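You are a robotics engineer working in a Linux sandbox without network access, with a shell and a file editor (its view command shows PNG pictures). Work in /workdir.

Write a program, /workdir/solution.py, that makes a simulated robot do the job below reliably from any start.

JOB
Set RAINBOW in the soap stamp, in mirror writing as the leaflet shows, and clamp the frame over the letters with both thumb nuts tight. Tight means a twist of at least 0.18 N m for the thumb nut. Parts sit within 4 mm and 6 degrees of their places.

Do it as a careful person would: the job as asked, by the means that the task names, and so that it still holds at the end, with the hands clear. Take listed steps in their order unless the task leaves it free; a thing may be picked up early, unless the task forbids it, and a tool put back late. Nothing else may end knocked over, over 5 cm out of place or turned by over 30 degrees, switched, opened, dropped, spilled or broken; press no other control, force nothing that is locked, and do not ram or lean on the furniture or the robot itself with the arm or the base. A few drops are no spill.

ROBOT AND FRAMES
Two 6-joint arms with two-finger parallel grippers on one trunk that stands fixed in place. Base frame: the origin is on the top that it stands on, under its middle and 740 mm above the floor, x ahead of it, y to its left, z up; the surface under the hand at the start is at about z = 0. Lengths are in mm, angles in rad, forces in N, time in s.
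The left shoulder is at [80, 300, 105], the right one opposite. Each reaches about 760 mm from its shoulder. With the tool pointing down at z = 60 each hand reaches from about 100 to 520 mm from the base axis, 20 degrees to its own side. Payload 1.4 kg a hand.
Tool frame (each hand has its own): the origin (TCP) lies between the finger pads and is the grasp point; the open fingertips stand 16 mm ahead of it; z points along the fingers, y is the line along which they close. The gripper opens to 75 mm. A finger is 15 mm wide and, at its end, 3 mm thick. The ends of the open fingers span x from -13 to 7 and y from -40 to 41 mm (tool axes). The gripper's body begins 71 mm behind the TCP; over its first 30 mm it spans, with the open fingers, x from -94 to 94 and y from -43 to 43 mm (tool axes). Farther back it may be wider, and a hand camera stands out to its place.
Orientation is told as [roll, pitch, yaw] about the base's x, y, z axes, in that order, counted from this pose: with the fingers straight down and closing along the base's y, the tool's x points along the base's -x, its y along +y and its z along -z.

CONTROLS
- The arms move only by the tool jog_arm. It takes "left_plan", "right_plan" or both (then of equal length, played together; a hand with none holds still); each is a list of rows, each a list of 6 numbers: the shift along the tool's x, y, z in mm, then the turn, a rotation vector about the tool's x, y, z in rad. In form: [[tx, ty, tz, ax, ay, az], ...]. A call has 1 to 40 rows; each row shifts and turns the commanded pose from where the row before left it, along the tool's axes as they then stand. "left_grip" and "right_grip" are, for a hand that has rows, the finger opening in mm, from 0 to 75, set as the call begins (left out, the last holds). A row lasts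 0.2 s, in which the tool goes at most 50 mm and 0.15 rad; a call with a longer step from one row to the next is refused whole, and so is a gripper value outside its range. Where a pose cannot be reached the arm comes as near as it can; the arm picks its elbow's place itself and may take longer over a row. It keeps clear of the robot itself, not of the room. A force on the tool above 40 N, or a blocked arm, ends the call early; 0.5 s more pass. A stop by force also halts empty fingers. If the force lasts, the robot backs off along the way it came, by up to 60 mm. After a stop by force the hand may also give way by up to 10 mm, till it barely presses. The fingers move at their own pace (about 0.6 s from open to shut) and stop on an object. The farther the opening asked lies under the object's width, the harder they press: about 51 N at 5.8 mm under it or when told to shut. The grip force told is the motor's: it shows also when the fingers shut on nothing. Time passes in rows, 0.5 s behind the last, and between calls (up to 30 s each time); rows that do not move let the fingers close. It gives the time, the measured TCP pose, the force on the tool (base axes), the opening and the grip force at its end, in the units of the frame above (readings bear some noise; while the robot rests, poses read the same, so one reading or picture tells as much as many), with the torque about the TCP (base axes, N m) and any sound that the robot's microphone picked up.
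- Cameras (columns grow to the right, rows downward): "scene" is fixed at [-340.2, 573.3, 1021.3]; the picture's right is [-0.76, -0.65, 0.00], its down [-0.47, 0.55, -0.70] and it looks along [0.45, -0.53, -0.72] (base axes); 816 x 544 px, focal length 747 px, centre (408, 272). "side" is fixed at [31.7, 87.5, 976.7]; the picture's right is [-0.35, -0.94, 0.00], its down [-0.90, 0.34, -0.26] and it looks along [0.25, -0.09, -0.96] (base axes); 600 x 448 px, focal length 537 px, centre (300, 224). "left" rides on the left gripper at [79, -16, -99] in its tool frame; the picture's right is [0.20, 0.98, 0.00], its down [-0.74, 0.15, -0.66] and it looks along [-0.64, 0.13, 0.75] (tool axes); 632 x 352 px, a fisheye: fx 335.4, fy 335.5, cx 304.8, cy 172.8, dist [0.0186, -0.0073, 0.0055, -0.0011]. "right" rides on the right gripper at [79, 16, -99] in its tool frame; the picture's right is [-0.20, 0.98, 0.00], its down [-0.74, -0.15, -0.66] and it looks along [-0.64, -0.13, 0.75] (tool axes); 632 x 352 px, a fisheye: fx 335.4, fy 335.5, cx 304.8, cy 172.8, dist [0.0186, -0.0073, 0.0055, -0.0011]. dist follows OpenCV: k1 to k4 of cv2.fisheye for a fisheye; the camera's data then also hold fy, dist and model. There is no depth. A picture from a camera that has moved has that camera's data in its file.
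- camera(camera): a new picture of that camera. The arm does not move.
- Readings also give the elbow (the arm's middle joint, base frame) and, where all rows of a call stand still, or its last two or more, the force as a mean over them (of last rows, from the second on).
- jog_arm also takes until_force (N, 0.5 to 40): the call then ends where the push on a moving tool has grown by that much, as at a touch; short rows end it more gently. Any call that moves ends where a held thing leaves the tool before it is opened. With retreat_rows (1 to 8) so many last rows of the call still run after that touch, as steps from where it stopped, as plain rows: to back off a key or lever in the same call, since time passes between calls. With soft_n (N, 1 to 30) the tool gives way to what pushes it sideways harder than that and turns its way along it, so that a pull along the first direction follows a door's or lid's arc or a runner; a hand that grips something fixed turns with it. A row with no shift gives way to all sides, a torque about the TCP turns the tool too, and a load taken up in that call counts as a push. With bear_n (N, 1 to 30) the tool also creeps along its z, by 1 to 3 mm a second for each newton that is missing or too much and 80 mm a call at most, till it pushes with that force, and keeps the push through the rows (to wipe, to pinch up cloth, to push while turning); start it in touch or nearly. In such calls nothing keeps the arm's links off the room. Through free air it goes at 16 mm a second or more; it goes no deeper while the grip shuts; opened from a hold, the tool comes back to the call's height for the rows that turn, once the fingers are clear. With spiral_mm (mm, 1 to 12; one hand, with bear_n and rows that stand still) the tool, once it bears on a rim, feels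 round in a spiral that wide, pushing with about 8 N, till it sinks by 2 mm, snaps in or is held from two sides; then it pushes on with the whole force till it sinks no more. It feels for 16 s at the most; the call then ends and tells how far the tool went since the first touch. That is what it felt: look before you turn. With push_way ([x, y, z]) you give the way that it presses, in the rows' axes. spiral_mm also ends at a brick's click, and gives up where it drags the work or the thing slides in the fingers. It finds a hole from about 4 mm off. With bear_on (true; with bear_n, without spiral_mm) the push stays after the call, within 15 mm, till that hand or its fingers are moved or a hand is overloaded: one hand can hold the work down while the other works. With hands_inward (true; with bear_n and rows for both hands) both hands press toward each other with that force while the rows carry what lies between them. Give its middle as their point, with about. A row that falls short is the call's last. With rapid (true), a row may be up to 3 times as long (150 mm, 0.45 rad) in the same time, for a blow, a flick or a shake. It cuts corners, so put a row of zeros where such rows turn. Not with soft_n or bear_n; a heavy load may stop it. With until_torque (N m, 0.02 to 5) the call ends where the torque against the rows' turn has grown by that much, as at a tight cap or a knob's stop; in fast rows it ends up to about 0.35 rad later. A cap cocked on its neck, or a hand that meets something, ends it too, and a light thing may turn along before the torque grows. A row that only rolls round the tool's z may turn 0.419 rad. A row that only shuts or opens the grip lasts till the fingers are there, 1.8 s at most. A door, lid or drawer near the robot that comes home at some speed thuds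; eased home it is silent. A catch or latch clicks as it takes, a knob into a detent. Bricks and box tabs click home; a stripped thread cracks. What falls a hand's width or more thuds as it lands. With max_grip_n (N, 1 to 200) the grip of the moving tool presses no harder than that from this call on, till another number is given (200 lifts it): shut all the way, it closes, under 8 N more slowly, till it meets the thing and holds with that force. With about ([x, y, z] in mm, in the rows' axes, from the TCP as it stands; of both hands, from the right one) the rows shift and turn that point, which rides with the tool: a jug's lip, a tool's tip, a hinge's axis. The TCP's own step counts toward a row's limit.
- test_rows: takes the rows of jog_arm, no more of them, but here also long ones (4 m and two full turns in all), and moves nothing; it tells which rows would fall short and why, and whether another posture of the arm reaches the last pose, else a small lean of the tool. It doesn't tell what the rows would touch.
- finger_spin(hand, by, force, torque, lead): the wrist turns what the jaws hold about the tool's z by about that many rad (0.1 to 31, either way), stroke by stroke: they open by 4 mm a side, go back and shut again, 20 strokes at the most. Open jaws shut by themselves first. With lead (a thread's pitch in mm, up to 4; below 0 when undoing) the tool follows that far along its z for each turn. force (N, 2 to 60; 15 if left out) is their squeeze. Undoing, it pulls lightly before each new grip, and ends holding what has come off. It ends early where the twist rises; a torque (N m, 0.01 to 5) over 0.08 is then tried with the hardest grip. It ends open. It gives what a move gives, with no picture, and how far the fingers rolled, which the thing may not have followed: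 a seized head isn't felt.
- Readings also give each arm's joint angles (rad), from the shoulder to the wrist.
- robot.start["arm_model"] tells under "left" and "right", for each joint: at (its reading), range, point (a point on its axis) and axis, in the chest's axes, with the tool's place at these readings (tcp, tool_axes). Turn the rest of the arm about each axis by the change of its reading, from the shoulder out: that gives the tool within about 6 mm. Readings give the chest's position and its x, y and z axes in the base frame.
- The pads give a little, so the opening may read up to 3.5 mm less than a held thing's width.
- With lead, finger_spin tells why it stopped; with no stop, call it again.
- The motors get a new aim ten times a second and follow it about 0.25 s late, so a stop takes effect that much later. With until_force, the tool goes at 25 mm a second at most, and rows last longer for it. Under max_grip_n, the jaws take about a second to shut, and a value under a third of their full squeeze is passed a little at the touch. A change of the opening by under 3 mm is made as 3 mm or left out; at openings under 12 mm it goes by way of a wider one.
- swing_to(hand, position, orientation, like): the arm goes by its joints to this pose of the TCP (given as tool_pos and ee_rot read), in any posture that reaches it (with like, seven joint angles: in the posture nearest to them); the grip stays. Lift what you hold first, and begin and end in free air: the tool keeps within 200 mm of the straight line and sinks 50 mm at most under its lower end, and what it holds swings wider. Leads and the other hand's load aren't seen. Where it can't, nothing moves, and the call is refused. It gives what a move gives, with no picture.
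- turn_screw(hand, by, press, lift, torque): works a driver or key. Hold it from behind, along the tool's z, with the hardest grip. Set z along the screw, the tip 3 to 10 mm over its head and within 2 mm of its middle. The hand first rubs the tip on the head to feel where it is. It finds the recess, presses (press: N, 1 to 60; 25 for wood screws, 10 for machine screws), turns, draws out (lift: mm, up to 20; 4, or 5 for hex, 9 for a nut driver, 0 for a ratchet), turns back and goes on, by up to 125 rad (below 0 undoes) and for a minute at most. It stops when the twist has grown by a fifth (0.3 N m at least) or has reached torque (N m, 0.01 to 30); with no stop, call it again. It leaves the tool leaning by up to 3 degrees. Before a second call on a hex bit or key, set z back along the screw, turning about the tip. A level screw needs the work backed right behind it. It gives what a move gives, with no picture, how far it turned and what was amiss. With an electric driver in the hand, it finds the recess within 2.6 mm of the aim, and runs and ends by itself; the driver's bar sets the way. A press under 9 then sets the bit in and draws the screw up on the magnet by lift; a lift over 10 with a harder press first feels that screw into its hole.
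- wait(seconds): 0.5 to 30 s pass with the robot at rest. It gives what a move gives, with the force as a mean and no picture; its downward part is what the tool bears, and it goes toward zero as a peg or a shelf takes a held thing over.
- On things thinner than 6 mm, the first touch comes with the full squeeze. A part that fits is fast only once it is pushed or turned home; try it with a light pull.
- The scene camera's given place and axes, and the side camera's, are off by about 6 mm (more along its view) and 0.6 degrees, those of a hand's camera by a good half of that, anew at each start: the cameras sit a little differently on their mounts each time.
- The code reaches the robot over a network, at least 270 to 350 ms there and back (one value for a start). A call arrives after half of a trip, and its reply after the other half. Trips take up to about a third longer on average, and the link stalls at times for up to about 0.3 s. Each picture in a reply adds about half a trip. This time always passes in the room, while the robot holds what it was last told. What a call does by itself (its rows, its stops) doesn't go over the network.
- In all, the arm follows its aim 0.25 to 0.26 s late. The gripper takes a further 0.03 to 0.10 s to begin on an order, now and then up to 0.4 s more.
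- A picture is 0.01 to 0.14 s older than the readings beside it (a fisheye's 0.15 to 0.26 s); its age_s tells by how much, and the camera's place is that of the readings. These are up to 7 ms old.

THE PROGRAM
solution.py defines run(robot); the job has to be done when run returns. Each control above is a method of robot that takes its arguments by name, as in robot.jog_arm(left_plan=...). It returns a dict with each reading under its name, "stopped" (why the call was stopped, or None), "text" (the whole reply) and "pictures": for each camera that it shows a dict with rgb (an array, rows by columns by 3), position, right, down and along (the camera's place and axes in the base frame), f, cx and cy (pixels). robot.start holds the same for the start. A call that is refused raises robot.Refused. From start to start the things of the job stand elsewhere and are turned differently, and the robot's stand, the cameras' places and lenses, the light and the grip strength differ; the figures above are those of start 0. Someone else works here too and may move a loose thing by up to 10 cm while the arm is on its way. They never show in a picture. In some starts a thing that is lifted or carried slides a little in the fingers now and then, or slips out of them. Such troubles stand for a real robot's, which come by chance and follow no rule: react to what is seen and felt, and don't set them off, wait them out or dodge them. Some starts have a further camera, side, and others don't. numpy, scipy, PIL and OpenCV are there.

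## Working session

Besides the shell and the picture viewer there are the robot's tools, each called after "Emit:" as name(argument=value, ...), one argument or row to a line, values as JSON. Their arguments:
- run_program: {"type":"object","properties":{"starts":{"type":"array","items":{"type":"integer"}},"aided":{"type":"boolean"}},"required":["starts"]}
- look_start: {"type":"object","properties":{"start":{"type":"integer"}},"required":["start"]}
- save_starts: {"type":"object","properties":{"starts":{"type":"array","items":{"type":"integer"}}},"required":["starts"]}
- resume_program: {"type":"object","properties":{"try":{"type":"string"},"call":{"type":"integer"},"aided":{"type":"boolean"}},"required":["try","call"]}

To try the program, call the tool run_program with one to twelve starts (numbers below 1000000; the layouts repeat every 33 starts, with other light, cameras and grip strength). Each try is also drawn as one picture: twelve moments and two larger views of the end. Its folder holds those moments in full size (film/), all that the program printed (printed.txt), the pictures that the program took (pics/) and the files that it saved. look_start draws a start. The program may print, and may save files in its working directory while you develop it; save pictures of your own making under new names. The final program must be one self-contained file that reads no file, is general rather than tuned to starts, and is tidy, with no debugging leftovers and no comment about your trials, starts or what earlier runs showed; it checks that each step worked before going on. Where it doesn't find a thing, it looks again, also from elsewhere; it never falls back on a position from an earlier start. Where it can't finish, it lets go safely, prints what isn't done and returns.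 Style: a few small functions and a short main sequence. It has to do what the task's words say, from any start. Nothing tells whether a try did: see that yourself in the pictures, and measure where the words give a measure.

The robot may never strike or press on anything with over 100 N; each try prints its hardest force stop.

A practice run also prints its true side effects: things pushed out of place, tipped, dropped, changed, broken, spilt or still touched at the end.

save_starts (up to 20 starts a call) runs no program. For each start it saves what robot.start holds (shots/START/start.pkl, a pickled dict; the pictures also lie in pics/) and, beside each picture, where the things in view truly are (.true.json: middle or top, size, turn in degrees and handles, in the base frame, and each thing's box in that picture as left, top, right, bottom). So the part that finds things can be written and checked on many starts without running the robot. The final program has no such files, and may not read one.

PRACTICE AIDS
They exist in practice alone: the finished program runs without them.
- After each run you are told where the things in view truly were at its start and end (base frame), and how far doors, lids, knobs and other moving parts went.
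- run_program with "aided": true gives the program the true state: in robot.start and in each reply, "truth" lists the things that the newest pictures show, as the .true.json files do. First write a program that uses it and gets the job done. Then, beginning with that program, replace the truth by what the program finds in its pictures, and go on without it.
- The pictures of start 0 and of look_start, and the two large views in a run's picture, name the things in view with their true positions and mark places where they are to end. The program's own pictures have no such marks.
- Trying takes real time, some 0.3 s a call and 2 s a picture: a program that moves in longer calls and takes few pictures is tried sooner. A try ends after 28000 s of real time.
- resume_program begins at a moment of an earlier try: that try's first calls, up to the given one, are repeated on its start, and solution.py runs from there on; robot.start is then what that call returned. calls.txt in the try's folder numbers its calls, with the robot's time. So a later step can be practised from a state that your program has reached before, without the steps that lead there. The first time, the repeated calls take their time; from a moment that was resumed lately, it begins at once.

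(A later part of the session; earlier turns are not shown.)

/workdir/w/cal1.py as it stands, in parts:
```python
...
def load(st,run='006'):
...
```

```bash
cd /workdir; cat src/c_view.py; tail -60 runs/028_start0/dbg.txt | cut -c1-260
```

```text
# ---------------------------------------------------------------- pictures

def hue(rgb):
    r, g, b = np.moveaxis(rgb / (rgb.sum(-1, keepdims=True) + 6), -1, 0)
    return np.stack([(r - g) / 2 ** 0.5, (r + g - 2 * b) / 6 ** 0.5], -1)


def ramp(value, start, end):
    return np.clip((value - start) / (end - start), 0, 1)


def colour_maps(rgb, cast):
    """For each of COLOURS, how well each pixel fits it. The wooden top, of about the hue `cast`, is the white balance."""
    rgb = cv2.GaussianBlur(rgb, (0, 0), 0.6)
    glare = ramp(rgb[..., 0], 238, 248) * ramp(rgb[..., 1] - rgb[..., 2], 20, 35)
    wood = np.float32((norm(hue(rgb) - cast, axis=-1) < 0.04) & (rgb.sum(-1) > 110))[..., None]
    mean = ((rgb * wood).sum((0, 1)) + 1000 * WOOD) / (wood.sum() + 1000)
    top = (cv2.blur(rgb * wood, (91, 91)) + 0.05 * mean) / (cv2.blur(wood, (91, 91))[..., None] + 0.05)
    tint, light = hue(rgb * WOOD / mean), rgb.sum(-1) / top.sum(-1)
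    centres = dict(HUES, wood=hue(top * WOOD / mean))
    far = np.array([((tint - np.float32(centre)) ** 2).sum(-1) for centre in centres.values()])
    maps = np.exp((far.min(0) - far) / 0.0015)
    maps = dict(zip(HUES, maps / maps.sum(0)))
    maps["yellow"], maps["brass"] = (np.maximum(maps[one] + 0.6 * maps[other], glare)
                                     for one, other in (("yellow", "brass"), ("brass", "yellow")))
    pale = maps["wood"] * ramp(light, 1.5, 1.9)
    maps["wood"] = maps["wood"] - pale
    maps["white"] = cv2.morphologyEx(maps["grey"] * ramp(light, 0.7, 1.1) + pale, cv2.MORPH_CLOSE, np.ones((3, 3)))
    maps["black"] = (maps["grey"] + maps["wood"] * ramp(light, 0.5, 0.35)) * ramp(light, 1.15, 0.85)
    maps["beech"] = maps["wood"] * ramp(light, 1.05, 1.2)
    return np.float32(list(maps.values()))


CONTRASTS = np.float32([(0.58, 0.58, 0.58), (1.4, -1.4, 0), (0.8, 0.8, -1.6)]).T


def line_maps(rgb):
    """For each of eight directions, how near each pixel is to a clear edge that runs that way (0 to 1)."""
    level = cv2.GaussianBlur(rgb, (0, 0), 0.9) @ CONTRASTS
    down, right = np.gradient(level, axis=(0, 1)) / np.sqrt(level[..., :1].clip(0) + 30)
    doubled = ((down - 1j * right) ** 2).sum(-1)
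    strength, maps = np.minimum(np.sqrt(abs(doubled)) * 1.2, 1) ** 2, []
    for angle in np.arange(8) * np.pi / 4:
        near = np.float32(strength * np.exp(3 * np.cos(np.angle(doubled) - angle) - 3))
        for _ in range(8):
            near = np.maximum(near, 0.75 * cv2.dilate(near, None))
        maps.append(cv2.GaussianBlur(near, (0, 0), 1))
    return np.array(maps)


def camera_pose(picture):
    axes = np.transpose([picture["right"], picture["down"], picture["along"]])
    return pose(picture["position"], Rotation.from_matrix(axes).as_rotvec())


class View:
    """A fisheye picture. place(x) is the camera's pose for the estimator's state x."""

    def __init__(self, picture, place, cast):
        self.rgb, self.place = np.float32(picture["rgb"]), place
        self.focal = np.array([picture["f"], picture["fy"]])
        self.centre, self.bend = np.array([picture["cx"], picture["cy"]]), picture["dist"]
        self.maps, self.lines = colour_maps(self.rgb, cast), line_maps(self.rgb)
        self.rays = self.pixel_rays()
        self.free = np.pad(np.full(np.subtract(self.rays.shape[:2], 2), 1e4, np.float32), 1)
        self.layers, self.seen = {}, set()
        self.focus(None)

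    def stretch(self, angle):
        return angle * np.polyval([*self.bend[::-1], 1], angle ** 2)

    def project(self, points):
        off = np.hypot(points[..., :1], points[..., 1:2]) + 1e-9
        return points[..., :2] * (self.stretch(np.arctan2(off, points[..., 2:])) / off) * self.focal + self.centre

    def pixel_rays(self):
        """The line of sight of every second pixel."""
        flat = (np.stack(np.indices(self.rgb.shape[:2])[::-1, ::2, ::2], -1) + 0.5 - self.centre) / self.focal
        angles = np.linspace(0, 1.5, 400)
        angle = np.interp(norm(flat, axis=-1, keepdims=True), self.stretch(angles), angles)
        return np.float32(np.concatenate([unit(flat) * np.sin(angle), np.cos(angle)], -1))

    def pixels(self, points):
        """Rows and columns of points in the camera's frame, and whether nothing known hides them."""
        at = (self.project(points) + 0.5).astype(int)
        row, column = at[..., 1].clip(0, self.rgb.shape[0] - 1), at[..., 0].clip(0, self.rgb.shape[1] - 1)
        return row, column, np.einsum("...i,...i", points, points) < self.near[row // 2, column // 2] ** 2

    def sample(self, at):
        flat = np.float32(at).reshape(len(at), -1, 2)
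        return cv2.remap(self.rgb, flat, None, cv2.INTER_LINEAR).reshape(at.shape[:-1] + (3,))

    def draw(self, key, shape, place, margin):
        """Notes how far away a shape, grown by the margin, stands in each pixel."""
        layer = self.layers[key] = self.free.copy()
        for part, solid in zip(shape.parts, shape.solids):
            corners = carry(place, part)
            middle = corners.mean(0)
            sine = (norm(corners - middle, axis=1).max() + 2 * margin) / norm(middle)
            cone = self.rays @ unit(middle) > (np.sqrt(1 - sine ** 2) if sine < 1 else -1)
            hit = first_hit(solid @ inv(place) - (0, 0, 0, margin), np.zeros(3), self.rays[cone])
            layer[cone] = np.minimum(layer[cone], hit)

    def focus(self, key, shaded=False):
        """From now on, everything drawn but this counts as hiding what lies behind it.
        In the hand's shade, pale faces may look like wood."""
        self.dull = 0.85 * shaded * self.maps[[COLOURS.index(name) for name in ("wood", "grey", "white")]].sum(0).clip(0, 1)
        self.near = np.min([self.free] + [layer for other, layer in self.layers.items() if other is not key], 0)


def first_hit(solid, eye, rays):
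    """After how many of its lengths each ray from the eye enters a convex solid; inf if never."""
    rate = rays @ solid[:, :3].T + 1e-12
    cross = -(solid[:, :3] @ eye + solid[:, 3]) / rate
    enter, leave = np.where(rate < 0, cross, 0).max(1), np.where(rate > 0, cross, np.inf).min(1)
    return np.where(enter < leave, enter, np.inf)


def faces(eye, points, normals):
    return eye @ normals.T - (points * normals).sum(1)


def match(view, shape, poses):
    """For poses in the camera's frame: how well the shape's colours fill its outline and stop there (-1 to 1),
    and the share of it that is in sight."""
    eye = inv(poses)[:, :3, 3]
    points, normals = np.swapaxes(shape.skin, 0, 1)
    facing = faces(eye, points, normals).clip(0)
    row, column, clear = view.pixels(carry(poses, points))
    seen = facing * clear
    fill = np.maximum(view.maps[shape.paint, row, column], shape.pale * view.dull[row, column])
    inside = (seen * fill).sum(1) / (seen.sum(1) + 1e-6)
    points, _, left, right = np.swapaxes(shape.outline, 0, 1)
    row, column, clear = view.pixels(carry(poses, points + (left + right) * shape.step * 0.5))
    brink = clear * (faces(eye, points, left) * faces(eye, points, right) < 0)
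    outside = (brink * view.maps[COLOURS.index(shape.colour), row, column]).sum(1) / (brink.sum(1) + 1)
    return inside - outside, seen.sum(1) / (facing.sum(1) + 1e-6)


def showing(edges, eye):
    """Which edges face the eye; blunt ones show only as part of the outline."""
    points, _, left, right = np.swapaxes(edges, 0, 1)
    one, other = faces(eye, points, left) > 0, faces(eye, points, right) > 0
    return np.where((left * right).sum(1) > 0.6, one != other, one | other)


def merit(view, shape, poses):
    """How well both the colours and the edges of a shape fit at these poses in the camera's frame."""
    fit, share = match(view, shape, poses)
    edges = shape.edges[::1 + len(shape.edges) // 160]
    points = carry(poses, edges[:, 0])
    way = view.project(carry(poses, edges[:, 0] + edges[:, 1])) - view.project(points)
    slant = np.round(np.arctan2(way[..., 1], way[..., 0]) * 8 / np.pi).astype(int) % 8
    row, column, clear = view.pixels(points)
    shown = clear * showing(edges, inv(poses)[:, :3, 3])
    return (fit + (shown * view.lines[slant, row, column]).sum(1) / (shown.sum(1) + 5)) * share ** 0.25 / 2


def climb(view, shape, poses, vary, to_camera=np.eye(4), rounds=11, count=90):
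    """The best fitting pose near the given ones, and its worth; vary(poses, random numbers) makes new ones."""
    for i in range(rounds + 1):
        worth = merit(view, shape, to_camera @ poses)
        best = poses[np.argsort(-worth)[:6]]
        poses = np.vstack([best, vary(best[np.arange(count) % len(best)], RANDOM.normal(0, 0.76 ** i, (count, 6)))])
    return best[0], worth.max()


def nudge(poses, six, shape):
    """Shifts poses and turns them about the shape's middle, in the axes that they are given in."""
    middles = carry(poses, shape.middle[None])[..., 0, :]
    return pose(middles + six[..., :3], six[..., 3:]) @ pose(-middles) @ poses


def resting(shape, spots, count):
    """Random resting poses with the shape's middle over one of the spots; it stands upright in many."""
    rests = shape.rests[RANDOM.integers(-2, len(shape.rests), count).clip(0)]
    turns = np.outer(RANDOM.uniform(-np.pi, np.pi, count), Z)
    centred = pose(-carry(rests, shape.middle[None])[:, 0] * (1, 1, 0)) @ rests
    return pose(spots[RANDOM.integers(len(spots), size=count)], turns) @ centred


def search(view, camera, shape, spots):
    """The best fitting resting poses of a shape over the given spots of the top, with their worth."""
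    to_camera, found = inv(camera), []
    shows = cv2.blur(view.maps[COLOURS.index(shape.colour)], (int(shape.step * 3),) * 2) > 0.4
    shows &= cv2.blur(view.maps[COLOURS.index("wood")], (int(shape.radius + 60),) * 2) > 0.15
    row, column, clear = view.pixels(carry(to_camera, spots + Z * shape.middle[2]))
    spots = spots[shows[row, column] & clear]
    if len(spots) < 3:
        return found
    poses = resting(shape, spots, 500 * int(np.clip(len(spots) / 20, 3, 12)))
    fit, share = np.hstack([match(view, shape, to_camera @ some) for some in np.split(poses, len(poses) // 500)])
    worth = fit * np.sqrt(share)
    poses = poses[np.argsort(-worth)][:(worth > 0.25).sum()]
    steps = shape.step * np.array([1, 1, 0, 0, 0, 1.5 / shape.radius])
    while len(poses) and len(found) < 4:
        middles, upright = carry(poses, shape.middle[None])[:, 0], poses[:, 2, 2] > 0.9
        close = (norm(middles - middles[0], axis=1) < max(25, shape.radius * 0.4)) & (upright == upright[0])
        found.append(climb(view, shape, poses[close][:200], lambda m, six: nudge(m, six * steps, shape), to_camera))
        poses = poses[~close]
    return sorted(found, key=lambda item: -item[1])


def visible_edges(view, shape, place, height):
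    """Points and tangents of the edges that show with the shape at this place in the camera's frame.
    height(points) tells how far its points lie over the top, which hides the lowest edges."""
    eye = inv(place)[:3, 3]
    points, tangents = shape.edges[:, 0], shape.edges[:, 1]
    keep = showing(shape.edges, eye) & (height(points) > 2.5) & view.pixels(carry(place, points))[2]
    for solid in shape.solids:
        keep &= first_hit(solid + (0, 0, 0, 0.8), eye, points - eye) > 1
    return points[keep], tangents[keep]


def edge_offsets(view, at, across, reach):
    """How far from each pixel, along its normal, the nearest clear edge lies, and how strong it is."""
    offsets = np.arange(-reach - 1.5, reach + 1.6, 0.5)
    along = np.multiply.outer([-1.2, 0, 1.2], across[:, ::-1] * (1, -1))
    strips = view.sample(at[:, None, None] + offsets[:, None, None] * across[:, None, None] + along.swapaxes(0, 1)[:, None])
    level = strips.mean(2) @ CONTRASTS
    slope = level[:, 3:-1] - level[:, 1:-3] + (level[:, 4:] - level[:, :-4]) / 2
    strength = norm(slope, axis=-1) / np.sqrt(level[:, 2:-2, 0] + 30)
    before, here, after, offsets = strength[:, :-2], strength[:, 1:-1], strength[:, 2:], offsets[3:-3]
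    peak = here * ((here >= before) & (here > after))
    best = np.arange(len(at)), (np.minimum(peak, 3 + peak / 5) * np.exp(-(offsets / reach) ** 2)).argmax(1)
    fine = (before - after)[best] / ((before + after - 2 * here)[best] - 1e-9)
    return offsets[best[1]] + fine.clip(-1, 1) / 4, peak[best]


def edge_terms(view, shape, place, points, tangents, reach):
    """The normal equations for the twist that lays these edge points on the picture's edges, and the share
    of them that lie on one. Rounded edges make the shape's size, and so its distance, uncertain."""
    at = view.project(carry(place, points))
    across = unit(view.project(carry(place, points + tangents * 0.1)) - at)[:, ::-1] * (-1, 1)
    offset, strength = edge_offsets(view, at, across, reach)
    rate = ((view.project(carry(place @ twist(np.eye(6) * 1e-3), points)) - at) * across).sum(-1) * 1e3
    weight = (strength / 2 - 0.3).clip(0, 1) / (1 + (3 * offset / reach) ** 2)
    weight *= 2 * min(1, 40 / (weight.sum() + 1e-9))
    farther = place[:3, 3] @ place[:3, :3] @ rate[:3] * shape.rounding ** 2 / 3.5
    unexplained = np.eye(len(at)) - np.outer(farther, weight * farther) / (1 + weight @ farther ** 2)
    offset = unexplained @ offset
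    return rate * weight @ unexplained @ rate.T, rate @ (weight * offset), np.mean((strength > 1) & (abs(offset) < 0.9))


RANDOM = np.random.default_rng(0)
grip nut 2 [ 0.2  -0.44 -2.39  0.    0.    0.  ] [0.9, -2.0, 9.3]
#7 c334 look l [213. -55.  89.] ['nut 2', 'stamp', 'frame']: nut 2 .78m.71/.97/.76/3 frame .85m.51/.23/.69/5 rack .43m.43/.58/.65/6
hold nut 2 24.8 [ 1.89 -0.06 -0.74 -0.    0.01 -0.  ]
#8 c336 look l [218. -56.  67.] ['nut 2', 'stamp', 'frame']: nut 2 .79m.72/.97/.74/0 frame .84m.54/.25/.64/14 rack .42m.42/.56/.62/2
hold nut 2 24.8 [ 1.75 -0.09 -0.65 -0.    0.01 -0.  ]
on stud 4.864203950720324 thumb [222, -47, 46] yaw 25.0 t1 | soap  [216, -140, 20] yaw -90.0 t0
dropped 1.6655936682119759 thumb [216, -52, 43] yaw 31.0 t0 | soap  [216, -140, 20] yaw -90.0 t0
#9 c348 look l [220. -52. 107.] ['nut 2', 'stamp']: rack .42m.47/.74/.69/1 nut 2 .87m.77/1/.61/0
after True [ 0.28  0.61  0.92 -0.    0.01 -0.  ]
#10 c354 look r [ 215. -227.   83.] ['stamp', 'frame']: stamp .83m.45/.18/.90/2 frame .80m.60/.47/.93/2 rack .58m.60/.81/.77/1
grip 24.1 thumb [217, -228, 43] yaw 42.0 t0
turned 3.86 False thumb [216, -227, 42] yaw 153.0 t0 | soap  [216, -139, 20] yaw -90.0 t0
grip 24.1 thumb [216, -227, 42] yaw 152.0 t0
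turned 3.87 False thumb [216, -227, 41] yaw -99.0 t0 | soap  [216, -139, 20] yaw -90.0 t0
grip 24.1 thumb [216, -227, 41] yaw -99.0 t0
turned 3.87 False thumb [216, -228, 41] yaw 9.0 t0 | soap  [216, -140, 20] yaw -90.0 t0
grip 24.1 thumb [217, -227, 41] yaw 8.0 t0
turned 3.87 False thumb [216, -227, 40] yaw 117.0 t0 | soap  [216, -139, 20] yaw -90.0 t0
grip 24.1 thumb [217, -227, 40] yaw 116.0 t0
turned 3.86 False thumb [216, -227, 39] yaw -135.0 t0 | soap  [216, -139, 20] yaw -90.0 t0
grip 24.1 thumb [216, -227, 39] yaw -136.0 t0
turned 3.87 False thumb [216, -227, 39] yaw -27.0 t0 | soap  [216, -139, 20] yaw -90.0 t0
grip 24.1 thumb [216, -227, 39] yaw -28.0 t0
turned 3.88 False thumb [216, -227, 38] yaw 81.0 t0 | soap  [216, -139, 20] yaw -90.0 t0
grip 24.1 thumb [216, -227, 38] yaw 78.0 t0
turned 3.87 False thumb [216, -227, 37] yaw -171.0 t0 | soap  [216, -139, 20] yaw -90.0 t0
grip 24.1 thumb [216, -227, 37] yaw -172.0 t0
turned 3.88 False thumb [216, -227, 36] yaw -63.0 t0 | soap  [216, -139, 20] yaw -90.0 t0
grip 24.1 thumb [216, -227, 36] yaw -65.0 t0
turned 3.85 False thumb [216, -228, 36] yaw 51.0 t1 | soap  [217, -140, 20] yaw -90.0 t0
grip 24.8 thumb [217, -227, 36] yaw 62.0 t1
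   c480 jog_arm: stopped in row 38 (right hand): the held thing left the tool; the commanded pose is now the measured one | stopped in row 38 (right hand): the held thing left the tool; the commanded pose is now the measured one
stop the right arm was stopped: stopped in row 38 (right hand): the held thing left the tool; the commanded pose is now the measured one [0.0, -0.03, -0.03]
turned 2.5 True thumb [216, -227, 36] yaw 62.0 t1 | soap  [217, -139, 20] yaw -90.0 t0
#11 c487 look r [ 217. -227.   87.] ['stamp', 'frame']: frame .80m.60/.45/.88/1 rack .58m.62/.87/.77/1
grip 24.8 thumb [216, -227, 36] yaw 63.0 t1
   c494 jog_arm: stopped in row 40 (right hand): the held thing left the tool; the commanded pose is now the measured one | stopped in row 40 (right hand): the held thing left the tool; the commanded pose is now the measured one
stop the right arm was stopped: stopped in row 40 (right hand): the held thing left the tool; the commanded pose is now the measured one [0.03, 0.0, -0.05]
turned 2.68 True thumb [216, -227, 36] yaw 63.0 t1 | soap  [217, -139, 20] yaw -90.0 t0
#12 c501 look r [ 216. -227.   88.] ['stamp', 'frame']: frame .78m.60/.44/.89/0 rack .58m.61/.86/.78/0
grip 24.8 thumb [216, -227, 36] yaw 64.0 t1
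   c509 jog_arm: stopped in row 9 (right hand): the torque grew by the amount asked; the commanded pose is now the measured one | stopped in row 9 (right hand): the torque grew by the amount asked; the commanded pose is now the measured one
stop the right arm was stopped: stopped in row 9 (right hand): the torque grew by the amount asked; the commanded pose is now the measured one [0.1, -0.19, -0.11]
turned 0.33 True thumb [218, -227, 36] yaw 68.0 t0 | soap  [218, -139, 20] yaw -90.0 t0
tighten nut 1 44.17425528999395
#13 c515 look r [216. -53.  84.] ['stamp', 'frame']: stamp .84m.47/.19/.89/4 frame .79m.65/.49/.99/2
grip 24.5 thumb [218, -51, 43] yaw 32.0 t0
turned 3.89 False thumb [218, -51, 42] yaw 157.0 t0 | soap  [218, -139, 20] yaw -90.0 t0
grip 24.8 thumb [218, -51, 42] yaw 157.0 t0
turned 3.91 False thumb [218, -51, 41] yaw -83.0 t0 | soap  [217, -139, 20] yaw -90.0 t0
grip 24.8 thumb [217, -51, 41] yaw -83.0 t0
turned 3.89 False thumb [217, -51, 41] yaw 40.0 t0 | soap  [217, -139, 20] yaw -90.0 t0
grip 24.5 thumb [218, -51, 41] yaw 36.0 t0
turned 3.88 False thumb [217, -51, 40] yaw 158.0 t0 | soap  [217, -139, 20] yaw -90.0 t0
grip 24.8 thumb [218, -51, 40] yaw 158.0 t0
turned 3.89 False thumb [218, -51, 39] yaw -82.0 t0 | soap  [217, -139, 20] yaw -90.0 t0
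grip 24.5 thumb [218, -51, 39] yaw -82.0 t0
turned 3.89 False thumb [218, -51, 39] yaw 45.0 t0 | soap  [217, -139, 20] yaw -90.0 t0
grip 24.5 thumb [218, -51, 39] yaw 44.0 t0
turned 3.88 False thumb [218, -51, 38] yaw 165.0 t0 | soap  [217, -139, 20] yaw -90.0 t0
```

```bash
cd /workdir; cat > w/tailcalls.py <<'E'
import sys,glob,pickle,numpy as np
np.set_printoptions(linewidth=200,suppress=True,precision=2)
d=sorted(glob.glob(f'/workdir/runs/{sys.argv[1]}*'))[0]
log=pickle.load(open(d+'/log.pkl','rb'))
a,b=int(sys.argv[2]),int(sys.argv[3])
for i,(n,k,r) in list(enumerate(log))[a:b]:
    if isinstance(r,str): print(i,n,'REFUSED',r);continue
    if n=='camera': print(i,n,k); continue
    s='left' if any(x.startswith('left') for x in k) or k.get('hand')=='left' else 'right'
    print(i,n,s[0],len(k.get(s+'_plan',[])),{x:v for x,v in k.items() if 'plan' not in x and n=='jog_arm'},r.get('time_s'),r[s+'_tool_pos'],'o',r[s+'_opening'],'g',r[s+'_grasp_force'],'F',r[s+'_contact_force'],'T',r[s+'_ft_torque'],'q7',r[s+'_joint angles'][-1],(r['stopped'] or '')[:70])
E
python w/tailcalls.py 028 470 520 | cut -c1-250; python -c "
import pickle;print(len(pickle.load(open('/workdir/runs/028_start0/log.pkl','rb'))))"; python w/tailcalls.py 028 -16 10000 | cut -c1-250; tail -5 runs/028_start0/printed.txt
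```

```text
470 jog_arm r 10 {'max_grip_n': 200, 'right_grip': 40.0} 1559.7 [215.3, -224.7, 48.7] o 40.2 g 0.0 F [2.3, 0.0, 0.0] T [0.03, -0.08, 0.02] q7 1.969 
471 camera {'camera': 'scene'}
472 jog_arm r 40 {} 1569.1 [215.1, -218.6, 49.9] o 40.2 g 0.1 F [3.2, 1.0, 1.0] T [0.01, -0.09, -0.07] q7 -0.731 
473 jog_arm r 17 {} 1573.4 [216.7, -218.7, 52.6] o 40.2 g 0.0 F [0.7, 3.4, 0.9] T [0.01, -0.06, -0.08] q7 -1.894 
474 jog_arm r 3 {} 1574.8 [215.5, -219.6, 50.0] o 40.2 g 0.0 F [0.0, 1.3, 1.3] T [0.04, -0.08, -0.06] q7 -1.895 
475 jog_arm r 3 {} 1576.3 [217.3, -221.5, 52.6] o 40.2 g 0.0 F [1.0, 2.8, 1.7] T [0.11, -0.02, -0.03] q7 -1.911 
476 jog_arm r 4 {} 1578.0 [216.7, -220.0, 50.1] o 40.2 g 0.0 F [1.3, -1.0, 7.9] T [0.13, 0.08, 0.1] q7 -1.892 
477 jog_arm r 4 {} 1579.6 [218.3, -219.1, 52.8] o 40.2 g 0.0 F [-0.2, 0.6, -1.9] T [-0.1, 0.01, 0.01] q7 -1.894 
478 jog_arm r 10 {'max_grip_n': 42, 'right_grip': 0.0} 1582.5 [217.8, -219.6, 52.8] o 24.8 g 40.1 F [-0.8, -0.2, 0.2] T [-0.12, -0.06, -0.04] q7 -1.894 
479 camera {'camera': 'scene'}
480 jog_arm r 40 {'until_torque': 0.3} 1592.3 [235.5, -228.4, 48.7] o 0.0 g 39.3 F [0.4, 0.3, -0.3] T [0.0, -0.03, -0.03] q7 0.607 stopped in row 38 (right hand): the held thing left the tool; the comm
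481 jog_arm r 10 {'max_grip_n': 200, 'right_grip': 40.0} 1595.5 [235.6, -228.5, 48.7] o 39.9 g 0.1 F [1.0, 0.0, -0.1] T [-0.01, -0.01, -0.02] q7 0.606 
482 camera {'camera': 'scene'}
483 jog_arm r 9 {} 1598.7 [233.5, -229.4, 93.8] o 39.9 g 0.0 F [-0.3, 0.6, -2.3] T [0.02, -0.1, -0.03] q7 0.606 
484 swing_to r 0 {} 1599.7 [233.7, -229.2, 93.4] o 39.9 g 0.2 F [0.1, -0.6, -0.5] T [0.01, -0.03, 0.0] q7 0.606 
485 jog_arm r 40 {'right_grip': 40.0} 1608.7 [216.3, -219.2, 97.2] o 39.9 g 0.0 F [2.6, 0.5, 2.5] T [-0.1, -0.01, 0.01] q7 -1.897 
486 jog_arm r 4 {'right_grip': 40.0} 1610.4 [217.4, -217.4, 88.5] o 39.9 g 0.0 F [2.2, -1.1, 2.6] T [-0.1, -0.02, 0.02] q7 -1.897 
487 camera {'camera': 'right'}
488 jog_arm r 12 {} 1615.0 [214.9, -218.8, 49.8] o 39.9 g 0.0 F [0.9, -0.6, 3.7] T [-0.03, 0.02, 0.05] q7 -1.892 
489 jog_arm r 4 {} 1616.6 [220.1, -218.8, 53.2] o 39.9 g 0.0 F [0.0, 1.6, -0.7] T [0.0, 0.05, -0.03] q7 -1.899 
490 jog_arm r 4 {} 1618.3 [217.3, -220.6, 50.2] o 39.9 g 0.0 F [-0.7, 0.6, 0.6] T [0.06, 0.0, -0.05] q7 -1.904 
491 jog_arm r 3 {} 1619.8 [217.3, -220.1, 52.0] o 39.9 g 0.1 F [1.9, 1.4, 0.4] T [0.04, -0.02, 0.03] q7 -1.894 
492 jog_arm r 10 {'max_grip_n': 42, 'right_grip': 0.0} 1623.2 [217.2, -220.2, 51.9] o 24.8 g 40.3 F [2.5, 1.0, 1.4] T [0.02, 0.09, -0.02] q7 -1.894 
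493 camera {'camera': 'scene'}
494 jog_arm r 40 {'until_torque': 0.3} 1633.0 [233.9, -231.6, 48.7] o 0.0 g 39.4 F [-0.4, 0.0, -1.1] T [0.03, 0.0, -0.05] q7 0.775 stopped in row 40 (right hand): the held thing left the tool; the comm
495 jog_arm r 10 {'max_grip_n': 200, 'right_grip': 40.0} 1636.3 [234.4, -231.4, 48.6] o 39.9 g 0.1 F [0.0, -0.5, 0.7] T [0.05, -0.06, -0.06] q7 0.773 
496 camera {'camera': 'scene'}
497 jog_arm r 9 {} 1639.6 [232.7, -232.2, 93.3] o 39.9 g 0.0 F [0.1, 0.0, -2.7] T [0.04, -0.04, -0.03] q7 0.771 
498 swing_to r 0 {} 1640.7 [232.9, -232.2, 92.9] o 39.9 g 0.0 F [-2.0, -1.5, -0.6] T [-0.02, 0.0, 0.02] q7 0.773 
499 jog_arm r 40 {'right_grip': 40.0} 1649.8 [216.8, -217.9, 106.5] o 39.9 g 0.0 F [1.6, 0.6, 1.9] T [-0.08, -0.01, -0.02] q7 -1.897 
500 jog_arm r 5 {'right_grip': 40.0} 1651.6 [217.1, -217.3, 88.8] o 39.9 g 0.0 F [0.5, 0.1, 2.1] T [-0.1, 0.01, 0.02] q7 -1.895 
501 camera {'camera': 'right'}
502 jog_arm r 12 {} 1656.2 [215.8, -218.6, 50.2] o 39.9 g 0.0 F [0.5, -0.6, 2.8] T [0.02, 0.09, 0.05] q7 -1.892 
503 jog_arm r 3 {} 1657.6 [219.1, -218.9, 52.7] o 39.9 g 0.1 F [0.6, 3.8, 0.9] T [-0.03, 0.08, -0.06] q7 -1.899 
504 jog_arm r 3 {} 1659.0 [216.6, -219.2, 50.0] o 39.9 g 0.0 F [0.5, -0.5, 5.7] T [0.22, 0.03, -0.02] q7 -1.902 
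505 jog_arm r 4 {} 1660.6 [217.2, -221.4, 52.0] o 39.9 g 0.1 F [-0.3, 1.2, -2.8] T [0.09, 0.0, -0.02] q7 -1.904 
506 jog_arm r 3 {} 1662.1 [217.8, -220.2, 50.3] o 39.9 g 0.0 F [-2.8, -1.2, 0.6] T [-0.11, -0.01, -0.08] q7 -1.906 
507 jog_arm r 10 {'max_grip_n': 42, 'right_grip': 0.0} 1665.3 [218.5, -219.7, 50.7] o 24.8 g 39.9 F [-1.0, -1.6, 0.0] T [0.07, -0.12, -0.03] q7 -1.906 
508 camera {'camera': 'scene'}
509 jog_arm r 40 {'until_torque': 0.3} 1668.9 [215.8, -217.6, 49.9] o 24.1 g 36.9 F [-0.2, 0.9, 1.5] T [0.1, -0.19, -0.11] q7 -1.571 stopped in row 9 (right hand): the torque grew by the amount asked; th
510 jog_arm r 10 {'max_grip_n': 200, 'right_grip': 40.0} 1672.0 [214.5, -219.8, 50.0] o 40.2 g 0.1 F [0.7, 1.5, 0.9] T [-0.03, 0.05, -0.04] q7 -1.588 
511 camera {'camera': 'scene'}
512 jog_arm r 9 {} 1675.2 [214.9, -221.9, 95.6] o 40.2 g 0.0 F [-0.9, 1.5, -2.7] T [0.02, -0.09, -0.07] q7 -1.613 
513 swing_to r 0 {} 1676.3 [215.3, -221.5, 95.6] o 40.2 g 0.1 F [-0.1, -0.4, -0.2] T [0.0, -0.04, 0.01] q7 -1.614 
514 jog_arm r 30 {'right_grip': 40.0} 1683.2 [213.1, -38.9, 86.0] o 40.2 g 0.1 F [-0.8, -3.1, -1.2] T [-0.03, 0.08, -0.02] q7 -1.974 
515 camera {'camera': 'right'}
516 jog_arm r 11 {} 1687.4 [211.7, -36.2, 52.8] o 40.2 g 0.1 F [-0.3, 1.2, 2.1] T [-0.09, -0.03, -0.05] q7 -1.983 
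517 jog_arm r 3 {} 1688.8 [213.6, -37.2, 53.8] o 40.2 g 0.0 F [0.8, 4.2, 1.9] T [-0.07, -0.04, 0.07] q7 -1.974 
518 jog_arm r 3 {} 1690.2 [212.8, -38.2, 53.0] o 39.9 g 0.1 F [-1.5, 1.6, 5.1] T [-0.11, -0.03, -0.12] q7 -1.977 
519 jog_arm r 3 {} 1691.6 [214.1, -38.5, 53.3] o 40.2 g 0.1 F [-1.8, -3.0, 1.6] T [0.03, 0.03, -0.07] q7 -1.977 
600
584 jog_arm r 13 {} 1914.1 [215.4, -37.6, 54.6] o 39.9 g 0.0 F [0.9, 4.6, 0.4] T [-0.07, 0.04, -0.06] q7 -1.974 
585 jog_arm r 3 {} 1915.5 [213.2, -36.7, 53.3] o 40.2 g 0.0 F [0.0, 0.5, 4.6] T [-0.09, 0.13, -0.04] q7 -1.977 
586 jog_arm r 10 {'max_grip_n': 42, 'right_grip': 0.0} 1918.4 [214.0, -37.7, 53.4] o 24.5 g 39.5 F [0.3, -1.9, 5.7] T [0.33, 0.11, -0.01] q7 -1.984 
587 camera {'camera': 'scene'}
588 jog_arm r 40 {'until_torque': 0.3} 1928.2 [215.3, -42.2, 49.5] o 24.5 g 40.0 F [2.8, 4.4, 1.6] T [-0.11, 0.19, 0.17] q7 1.04 
589 jog_arm r 12 {'until_torque': 0.3} 1931.3 [213.5, -40.2, 51.1] o 24.5 g 39.5 F [4.4, 0.5, 0.8] T [0.08, 0.1, 0.25] q7 1.908 
590 jog_arm r 10 {'max_grip_n': 200, 'right_grip': 40.0} 1934.2 [214.2, -39.2, 51.6] o 40.2 g 0.0 F [1.3, 2.3, 0.8] T [-0.03, 0.02, -0.03] q7 1.922 
591 camera {'camera': 'scene'}
592 jog_arm r 40 {} 1944.1 [209.5, -29.7, 50.7] o 38.1 g 0.4 F [0.9, 4.9, 1.3] T [-0.07, 0.05, -0.1] q7 -0.939 
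593 jog_arm r 14 {} 1947.7 [191.6, -30.2, 52.8] o 40.9 g 0.0 F [-8.1, 5.3, 4.2] T [-0.03, 0.04, -0.26] q7 -1.969 
594 jog_arm r 4 {} 1949.3 [192.3, -31.7, 52.0] o 40.9 g 0.1 F [-12.3, 4.0, 7.8] T [-0.15, 0.16, -0.34] q7 -1.974 
595 jog_arm r 3 {} 1950.8 [193.2, -32.7, 51.6] o 40.6 g 0.0 F [-16.8, 5.1, 11.1] T [-0.17, 0.24, -0.42] q7 -1.977 
596 jog_arm r 3 {} 1952.2 [193.9, -33.9, 51.4] o 40.6 g 0.0 F [-20.5, 3.9, 10.7] T [-0.21, 0.39, -0.49] q7 -1.977 
597 jog_arm r 3 {} 1953.6 [194.9, -34.7, 51.5] o 40.6 g 0.0 F [-25.7, 5.7, 11.9] T [-0.19, 0.41, -0.59] q7 -1.979 
598 jog_arm r 14 {'max_grip_n': 42, 'right_grip': 0.0} 1957.3 [190.9, -47.4, 49.0] o 0.0 g 39.1 F [-3.5, -0.7, 3.7] T [-0.14, -0.01, -0.04] q7 -1.984 
599 jog_arm r 10 {'max_grip_n': 200, 'right_grip': 40.0} 1960.1 [189.9, -43.3, 48.4] o 39.9 g 0.1 F [-1.3, 0.4, 0.6] T [0.05, 0.05, -0.03] q7 -1.99 
    turned, stopped = turn_once(world, arm, nut)
                      ~~~~~~~~~^^^^^^^^^^^^^^^^^
  File "solution.py", line 1246, in turn_once
    raise Trouble(f"{nut.name} is not on its stud")
<run_path>.Trouble: nut 2 is not on its stud
```

```bash
cd /workdir; ls runs runs/028_start0 | head -80; cat runs/028_start0/printed.txt | head; ls w; for r in 024 025 026 027; do echo == $r; wc -l runs/${r}*/dbg.txt; done
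```

```text
runs:
003_start11
004_start0
005_start0
005_start3
006_start10
006_start14
006_start18
006_start3
007_start10
008_start10
008_start14
009_start10
010_start10
011_start0
011_start14
011_start3
012_start0
013_start0
014_start0
014_start10
015_start0
016_start0
016_start10
017_start10
018_start0
019_start0
020_start0
021_start0
022_start0
023_start0
024_start0
025_start0
026_start0
027_start0
028_start0

runs/028_start0:
calls.txt
dbg
dbg.txt
film
film.png
letters.pkl
log.pkl
pics
plays.pkl
printed.txt
solution.py
states.pkl
views.pkl
cpu 19
Traceback (most recent call last):
  File "solution.py", line 1386, in run
    try: _run(tap)
         ~~~~^^^^^
  File "solution.py", line 1324, in run
V.pkl
V2.pkl
V3.pkl
a.png
acq.pkl
acq.py
arm0.py
b.png
build.sh
cal1.py
cal2.py
cal3.py
cal4.py
calls.py
core.py
crop.py
ed.py
fake.py
fing.py
fit1.py
fit2.py
kin.py
lib.py
lib0.py
m1.png
m2.png
maps.py
meas.pkl
mont.py
off.py
p1.py
p2.py
p_tq.py
plays.py
probe.py
rect.py
relook.py
resume.py
show.sh
src_old1
t.py
t1.py
t10.py
t11.py
t12.py
t2.py
t3.py
t4.py
t5.py
t6.py
t7.py
t9.py
tailcalls.py
truth.py
vis0.py
== 024
20 runs/024_start0/dbg.txt
== 025
18 runs/025_start0/dbg.txt
== 026
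9 runs/026_start0/dbg.txt
== 027
12 runs/027_start0/dbg.txt
```

```bash
cd /workdir; cat w/p_tq.py; for r in 024 025 026 027; do echo == $r; cut -c1-330 runs/${r}*/dbg.txt; done
```

```text
def probe(world):
    arm = world.arms[0]; slot = pose((STUD, 0, 31))
    def T():
        t = world.robot.camera(camera='scene')['truth']
        n = [x for x in t if 'nut' in x['name'] and x['centre'][1] < 0][0]; b = [x for x in t if 'body' in x['name']][0]
        return f"{n['yaw']:.0f}" + ('' if abs(b['yaw'] + 90) < 2 else f"S{b['yaw']}") + ('' if n['centre'][2] == 36 else f"z{n['centre'][2]}")
    at = lambda a: arm.tool(path[0]) @ turn(Z, a * DEG)
    def go(angles, tag):
        out = []
        for a in angles:
            arm.glide(at(a), rest=3)
            out.append(f"{a}:{arm.reply['right_ft_torque'][2]:.2f}>{T()}")
        note(tag, *out)
    path = stroke(world, arm, slot)
    for s in range(8):
        arm.follow(arm.solve(between(arm.tool(), at(125), 20))); arm.follow(path[:25][::-1]); arm.settle(arm.tool(path[0])); arm.grip(0, 45); note('grip', T(), arm.opening, arm.reply['right_grasp_force'])
        go(range(50, 251, 50), 'turn')
        arm.grip(40)
    world.robot.wait(seconds=20); note('waited', T())
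    arm.grip(0, 10); note('soft', T()); arm.grip(0, 200); note('hard', T())
    go(range(246, 190, -3), 'back')
    arm.grip(40); note('open', T())
    arm.glide(at(125))
    for i in range(2):
        r = world.robot.finger_spin(hand='right', by=12, force=30, torque=0.3, lead=1); note('spin', T(), r['right_ft_torque'])
== 024
grip 24.1 50.9 thumb [218, -227, 36] yaw -101.0 t0 | soap  [217, -139, 20] yaw -90.0 t0
80 lag 26 tq 0.1 op 23.8 F [-1.8, -2.0, -1.6] thumb [216, -227, 36] yaw 176.0 t0 | soap  [216, -139, 20] yaw -90.0 t0
90 lag 25 tq 0.11 op 23.8 F [-1.6, -2.3, -1.7] thumb [216, -227, 36] yaw 166.0 t0 | soap  [216, -139, 20] yaw -90.0 t0
100 lag 25 tq 0.11 op 23.8 F [-3.0, -1.3, -1.0] thumb [216, -227, 36] yaw 156.0 t0 | soap  [216, -139, 20] yaw -90.0 t0
110 lag 28 tq 0.12 op 23.8 F [-3.1, -1.7, -2.1] thumb [216, -227, 36] yaw 146.0 t0 | soap  [216, -139, 20] yaw -90.0 t0
120 lag 31 tq 0.16 op 23.8 F [-0.1, -1.7, -4.3] thumb [216, -227, 36] yaw 137.0 t0 | soap  [216, -139, 20] yaw -90.0 t0
130 lag 29 tq 0.16 op 23.8 F [5.1, 1.0, -0.1] thumb [216, -227, 36] yaw 127.0 t1 | soap  [216, -139, 20] yaw -90.0 t1
140 lag 25 tq 0.18 op 23.8 F [3.6, 1.6, -1.9] thumb [216, -227, 36] yaw 116.0 t1 | soap  [216, -139, 20] yaw -90.0 t1
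150 lag 26 tq 0.24 op 23.8 F [3.0, 0.7, -1.9] thumb [216, -227, 36] yaw 107.0 t1 | soap  [216, -139, 20] yaw -90.0 t1
160 lag 31 tq 0.15 op 23.8 F [3.2, 1.6, -0.7] thumb [216, -227, 36] yaw 97.0 t1 | soap  [216, -139, 20] yaw -90.0 t1
170 lag 30 tq 0.17 op 23.8 F [3.5, 1.0, -1.5] thumb [216, -227, 36] yaw 87.0 t1 | soap  [216, -139, 20] yaw -90.0 t1
180 lag 29 tq 0.14 op 23.8 F [3.9, 0.3, -1.1] thumb [216, -227, 36] yaw 77.0 t1 | soap  [217, -139, 20] yaw -90.0 t1
190 lag 28 tq 0.17 op 23.8 F [4.1, 0.6, -2.6] thumb [216, -227, 36] yaw 67.0 t1 | soap  [217, -139, 20] yaw -91.0 t1
200 lag 29 tq 0.17 op 23.8 F [3.4, -0.5, -2.3] thumb [216, -227, 36] yaw 57.0 t1 | soap  [217, -139, 20] yaw -91.0 t1
210 lag 26 tq 0.18 op 23.8 F [3.1, 1.8, -1.6] thumb [216, -227, 36] yaw 47.0 t1 | soap  [217, -139, 20] yaw -91.0 t1
220 lag 29 tq 0.24 op 23.8 F [3.2, 3.4, -1.1] thumb [216, -227, 36] yaw 37.0 t1 | soap  [217, -139, 20] yaw -91.0 t1
230 lag 29 tq 0.22 op 23.8 F [2.8, 3.1, -0.8] thumb [216, -227, 36] yaw 27.0 t1 | soap  [217, -139, 20] yaw -91.0 t1
240 lag 23 tq 0.23 op 23.8 F [3.5, -1.7, -0.4] thumb [216, -227, 36] yaw 18.0 t1 | soap  [217, -139, 20] yaw -91.0 t1
250 lag 24 tq 0.24 op 23.8 F [5.0, -2.2, -0.6] thumb [216, -227, 36] yaw 9.0 t1 | soap  [217, -139, 20] yaw -91.0 t1
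open thumb [216, -227, 36] yaw 8.0 t1 | soap  [217, -139, 20] yaw -91.0 t0
== 025
grip 24.1 50.9 thumb [216, -228, 36] yaw -101.0 t0 | soap  [217, -140, 20] yaw -90.0 t0
0 lag 24 tq 0.1 op 23.8 F [-3.6, -0.2, -0.7] thumb [216, -229, 36] yaw -179.0 t0 | soap  [217, -141, 20] yaw -90.0 t0
85 lag 29 tq 0.16 op 23.8 F [4.2, -0.4, -2.4] thumb [216, -228, 36] yaw 97.0 t1 | soap  [216, -140, 20] yaw -90.0 t1
170 lag 41 tq 0.33 op 24.8 F [4.1, -0.4, -0.4] thumb [216, -227, 36] yaw 36.0 t1 | soap  [217, -139, 20] yaw -91.0 t1
255 lag 21 tq 0.17 op 24.5 F [3.0, 2.0, -0.4] thumb [216, -227, 36] yaw 36.0 t1 | soap  [217, -139, 20] yaw -91.0 t0
open thumb [216, -227, 36] yaw 36.0 t1 | soap  [217, -139, 20] yaw -91.0 t0
grip 24.1 50.9 thumb [216, -228, 36] yaw 41.0 t0 | soap  [217, -139, 20] yaw -90.0 t0
0 lag 65 tq 0.7 op 24.1 F [-1.6, -4.3, 2.2] thumb [216, -227, 36] yaw 41.0 t0 | soap  [217, -139, 20] yaw -91.0 t0
20 lag 30 tq 0.18 op 24.5 F [-3.4, -0.7, 0.8] thumb [216, -227, 36] yaw 41.0 t0 | soap  [217, -139, 20] yaw -91.0 t0
40 lag 68 tq 0.66 op 24.5 F [-2.8, -0.9, 1.4] thumb [216, -227, 36] yaw 41.0 t0 | soap  [217, -139, 20] yaw -91.0 t0
60 lag 25 tq 0.09 op 24.1 F [-1.6, -1.4, 1.0] thumb [216, -227, 36] yaw 41.0 t0 | soap  [217, -139, 20] yaw -91.0 t0
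80 lag 72 tq 0.52 op 24.8 F [-1.8, -2.2, 0.3] thumb [216, -227, 36] yaw 41.0 t0 | soap  [217, -139, 20] yaw -91.0 t0
100 lag 35 tq 0.23 op 23.8 F [-2.7, -1.8, -0.3] thumb [216, -227, 36] yaw 41.0 t0 | soap  [217, -139, 20] yaw -91.0 t0
120 lag 56 tq 0.44 op 24.8 F [3.9, 1.1, 1.4] thumb [216, -227, 36] yaw 41.0 t0 | soap  [217, -139, 20] yaw -91.0 t0
140 lag 64 tq 0.63 op 23.8 F [3.9, 2.2, -0.1] thumb [216, -227, 36] yaw 41.0 t0 | soap  [217, -139, 20] yaw -91.0 t0
160 lag 40 tq 0.28 op 24.8 F [3.1, 1.3, 1.0] thumb [216, -227, 36] yaw 40.0 t0 | soap  [217, -139, 20] yaw -91.0 t0
180 lag 86 tq 0.72 op 24.1 F [4.6, 2.6, 0.5] thumb [216, -227, 36] yaw 40.0 t0 | soap  [217, -139, 20] yaw -91.0 t0
open thumb [216, -227, 36] yaw 40.0 t0 | soap  [217, -139, 20] yaw -91.0 t0
== 026
first 10:0.10>-110 20:0.11>-119 30:0.06>-129 40:0.10>-139 50:0.07>-148 60:0.09>-158 70:0.09>-168 80:0.07>-178 90:0.09>173 100:0.15>162 110:0.14>152 120:0.12>143 130:0.17>132 140:0.16>122 150:0.16>113 160:0.18>102 170:0.20>93 180:0.19>83 190:0.16>73 200:0.22>63 210:0.23>53 220:0.17>43 230:0.21>33 240:0.23>23 250:0.23>13
open ('13', -90.0)
grip ('21', -90.0) 24.5
again 3:0.44>21 6:0.50>21 9:0.41>21 12:0.33>21 15:0.27>21 18:0.14>21 21:0.04>21 24:0.24>21 27:0.36>21 30:0.55>21 40:0.57>21 50:0.30>21 60:0.16>21 70:0.76>21 80:0.48>21 90:0.20>21 100:0.38>21 110:0.65>21 120:0.38>21 130:0.05>21 140:0.62>21 150:0.56>21 160:0.28>21 170:0.24>21 180:0.70>21 190:0.43>21 200:0.15>21 210:0.56>21 220:0.6
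open ('21', -90.0)
grip ('26', -90.0) 24.8
again 3:0.40>26 6:0.35>26 9:0.29>26 12:0.22>26 15:0.08>26 18:0.20>26 21:0.34>26 24:0.58>26 27:0.63>26 30:0.64>26 40:0.49>26 50:0.18>16 60:0.34>9 70:0.06>9 80:0.28>3 90:0.25>-6 100:0.50>-13 110:0.59>-13 120:0.33>-13 130:0.15>-13 140:0.69>-13 150:0.46>-13 160:0.23>-13 170:0.41>-13 180:0.63>-13 190:0.32>-13 200:0.13>-13 210:0.63>-1
back 248:0.38>-13 246:-0.07>-13 244:-0.01>-13 242:-0.12>-13 240:-0.19>-13 238:-0.26>-13 236:-0.36>-12 234:-0.51>-12 232:-0.62>-11 230:-0.68>-11 228:-0.72>-11 226:-0.65>-11 224:-0.62>-10 222:-0.53>-10 220:-0.51>-10 218:-0.44>-10 216:-0.46>-10 214:-0.36>-10 212:-0.35>-10 210:-0.27>-10 208:-0.24>-10 206:-0.15>-10
open ('-10', -90.0)
== 027
grip -102 24.1 43.2
turn 50:0.11>-149 100:0.19>162 150:0.64>121 200:0.35>119 250:0.10>118
grip 119 23.8 44.9
turn 50:0.54>116 100:0.31>114 150:0.28>114 200:0.47>112 250:0.21>110
grip 111 24.5 43.2
turn 50:0.45>110 100:0.41>109 150:0.04>108 200:0.50>107 250:0.27>106
grip 107 24.8 44.9
turn 50:0.24>106 100:0.41>105 150:0.16>102 200:0.33>101 250:0.49>100
grip 101 24.8 44.3
turn 50:0.37>89 100:0.19>40 150:0.45>21 200:0.14>21 250:0.64>21
grip 27 24.8 43.5
   c561 jog_arm: stopped in row 5 (right hand): the held thing left the tool; the commanded pose is now the measured one | stopped in row 5 (right hand): the held thing left the tool; the commanded pose is now the measured one
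```

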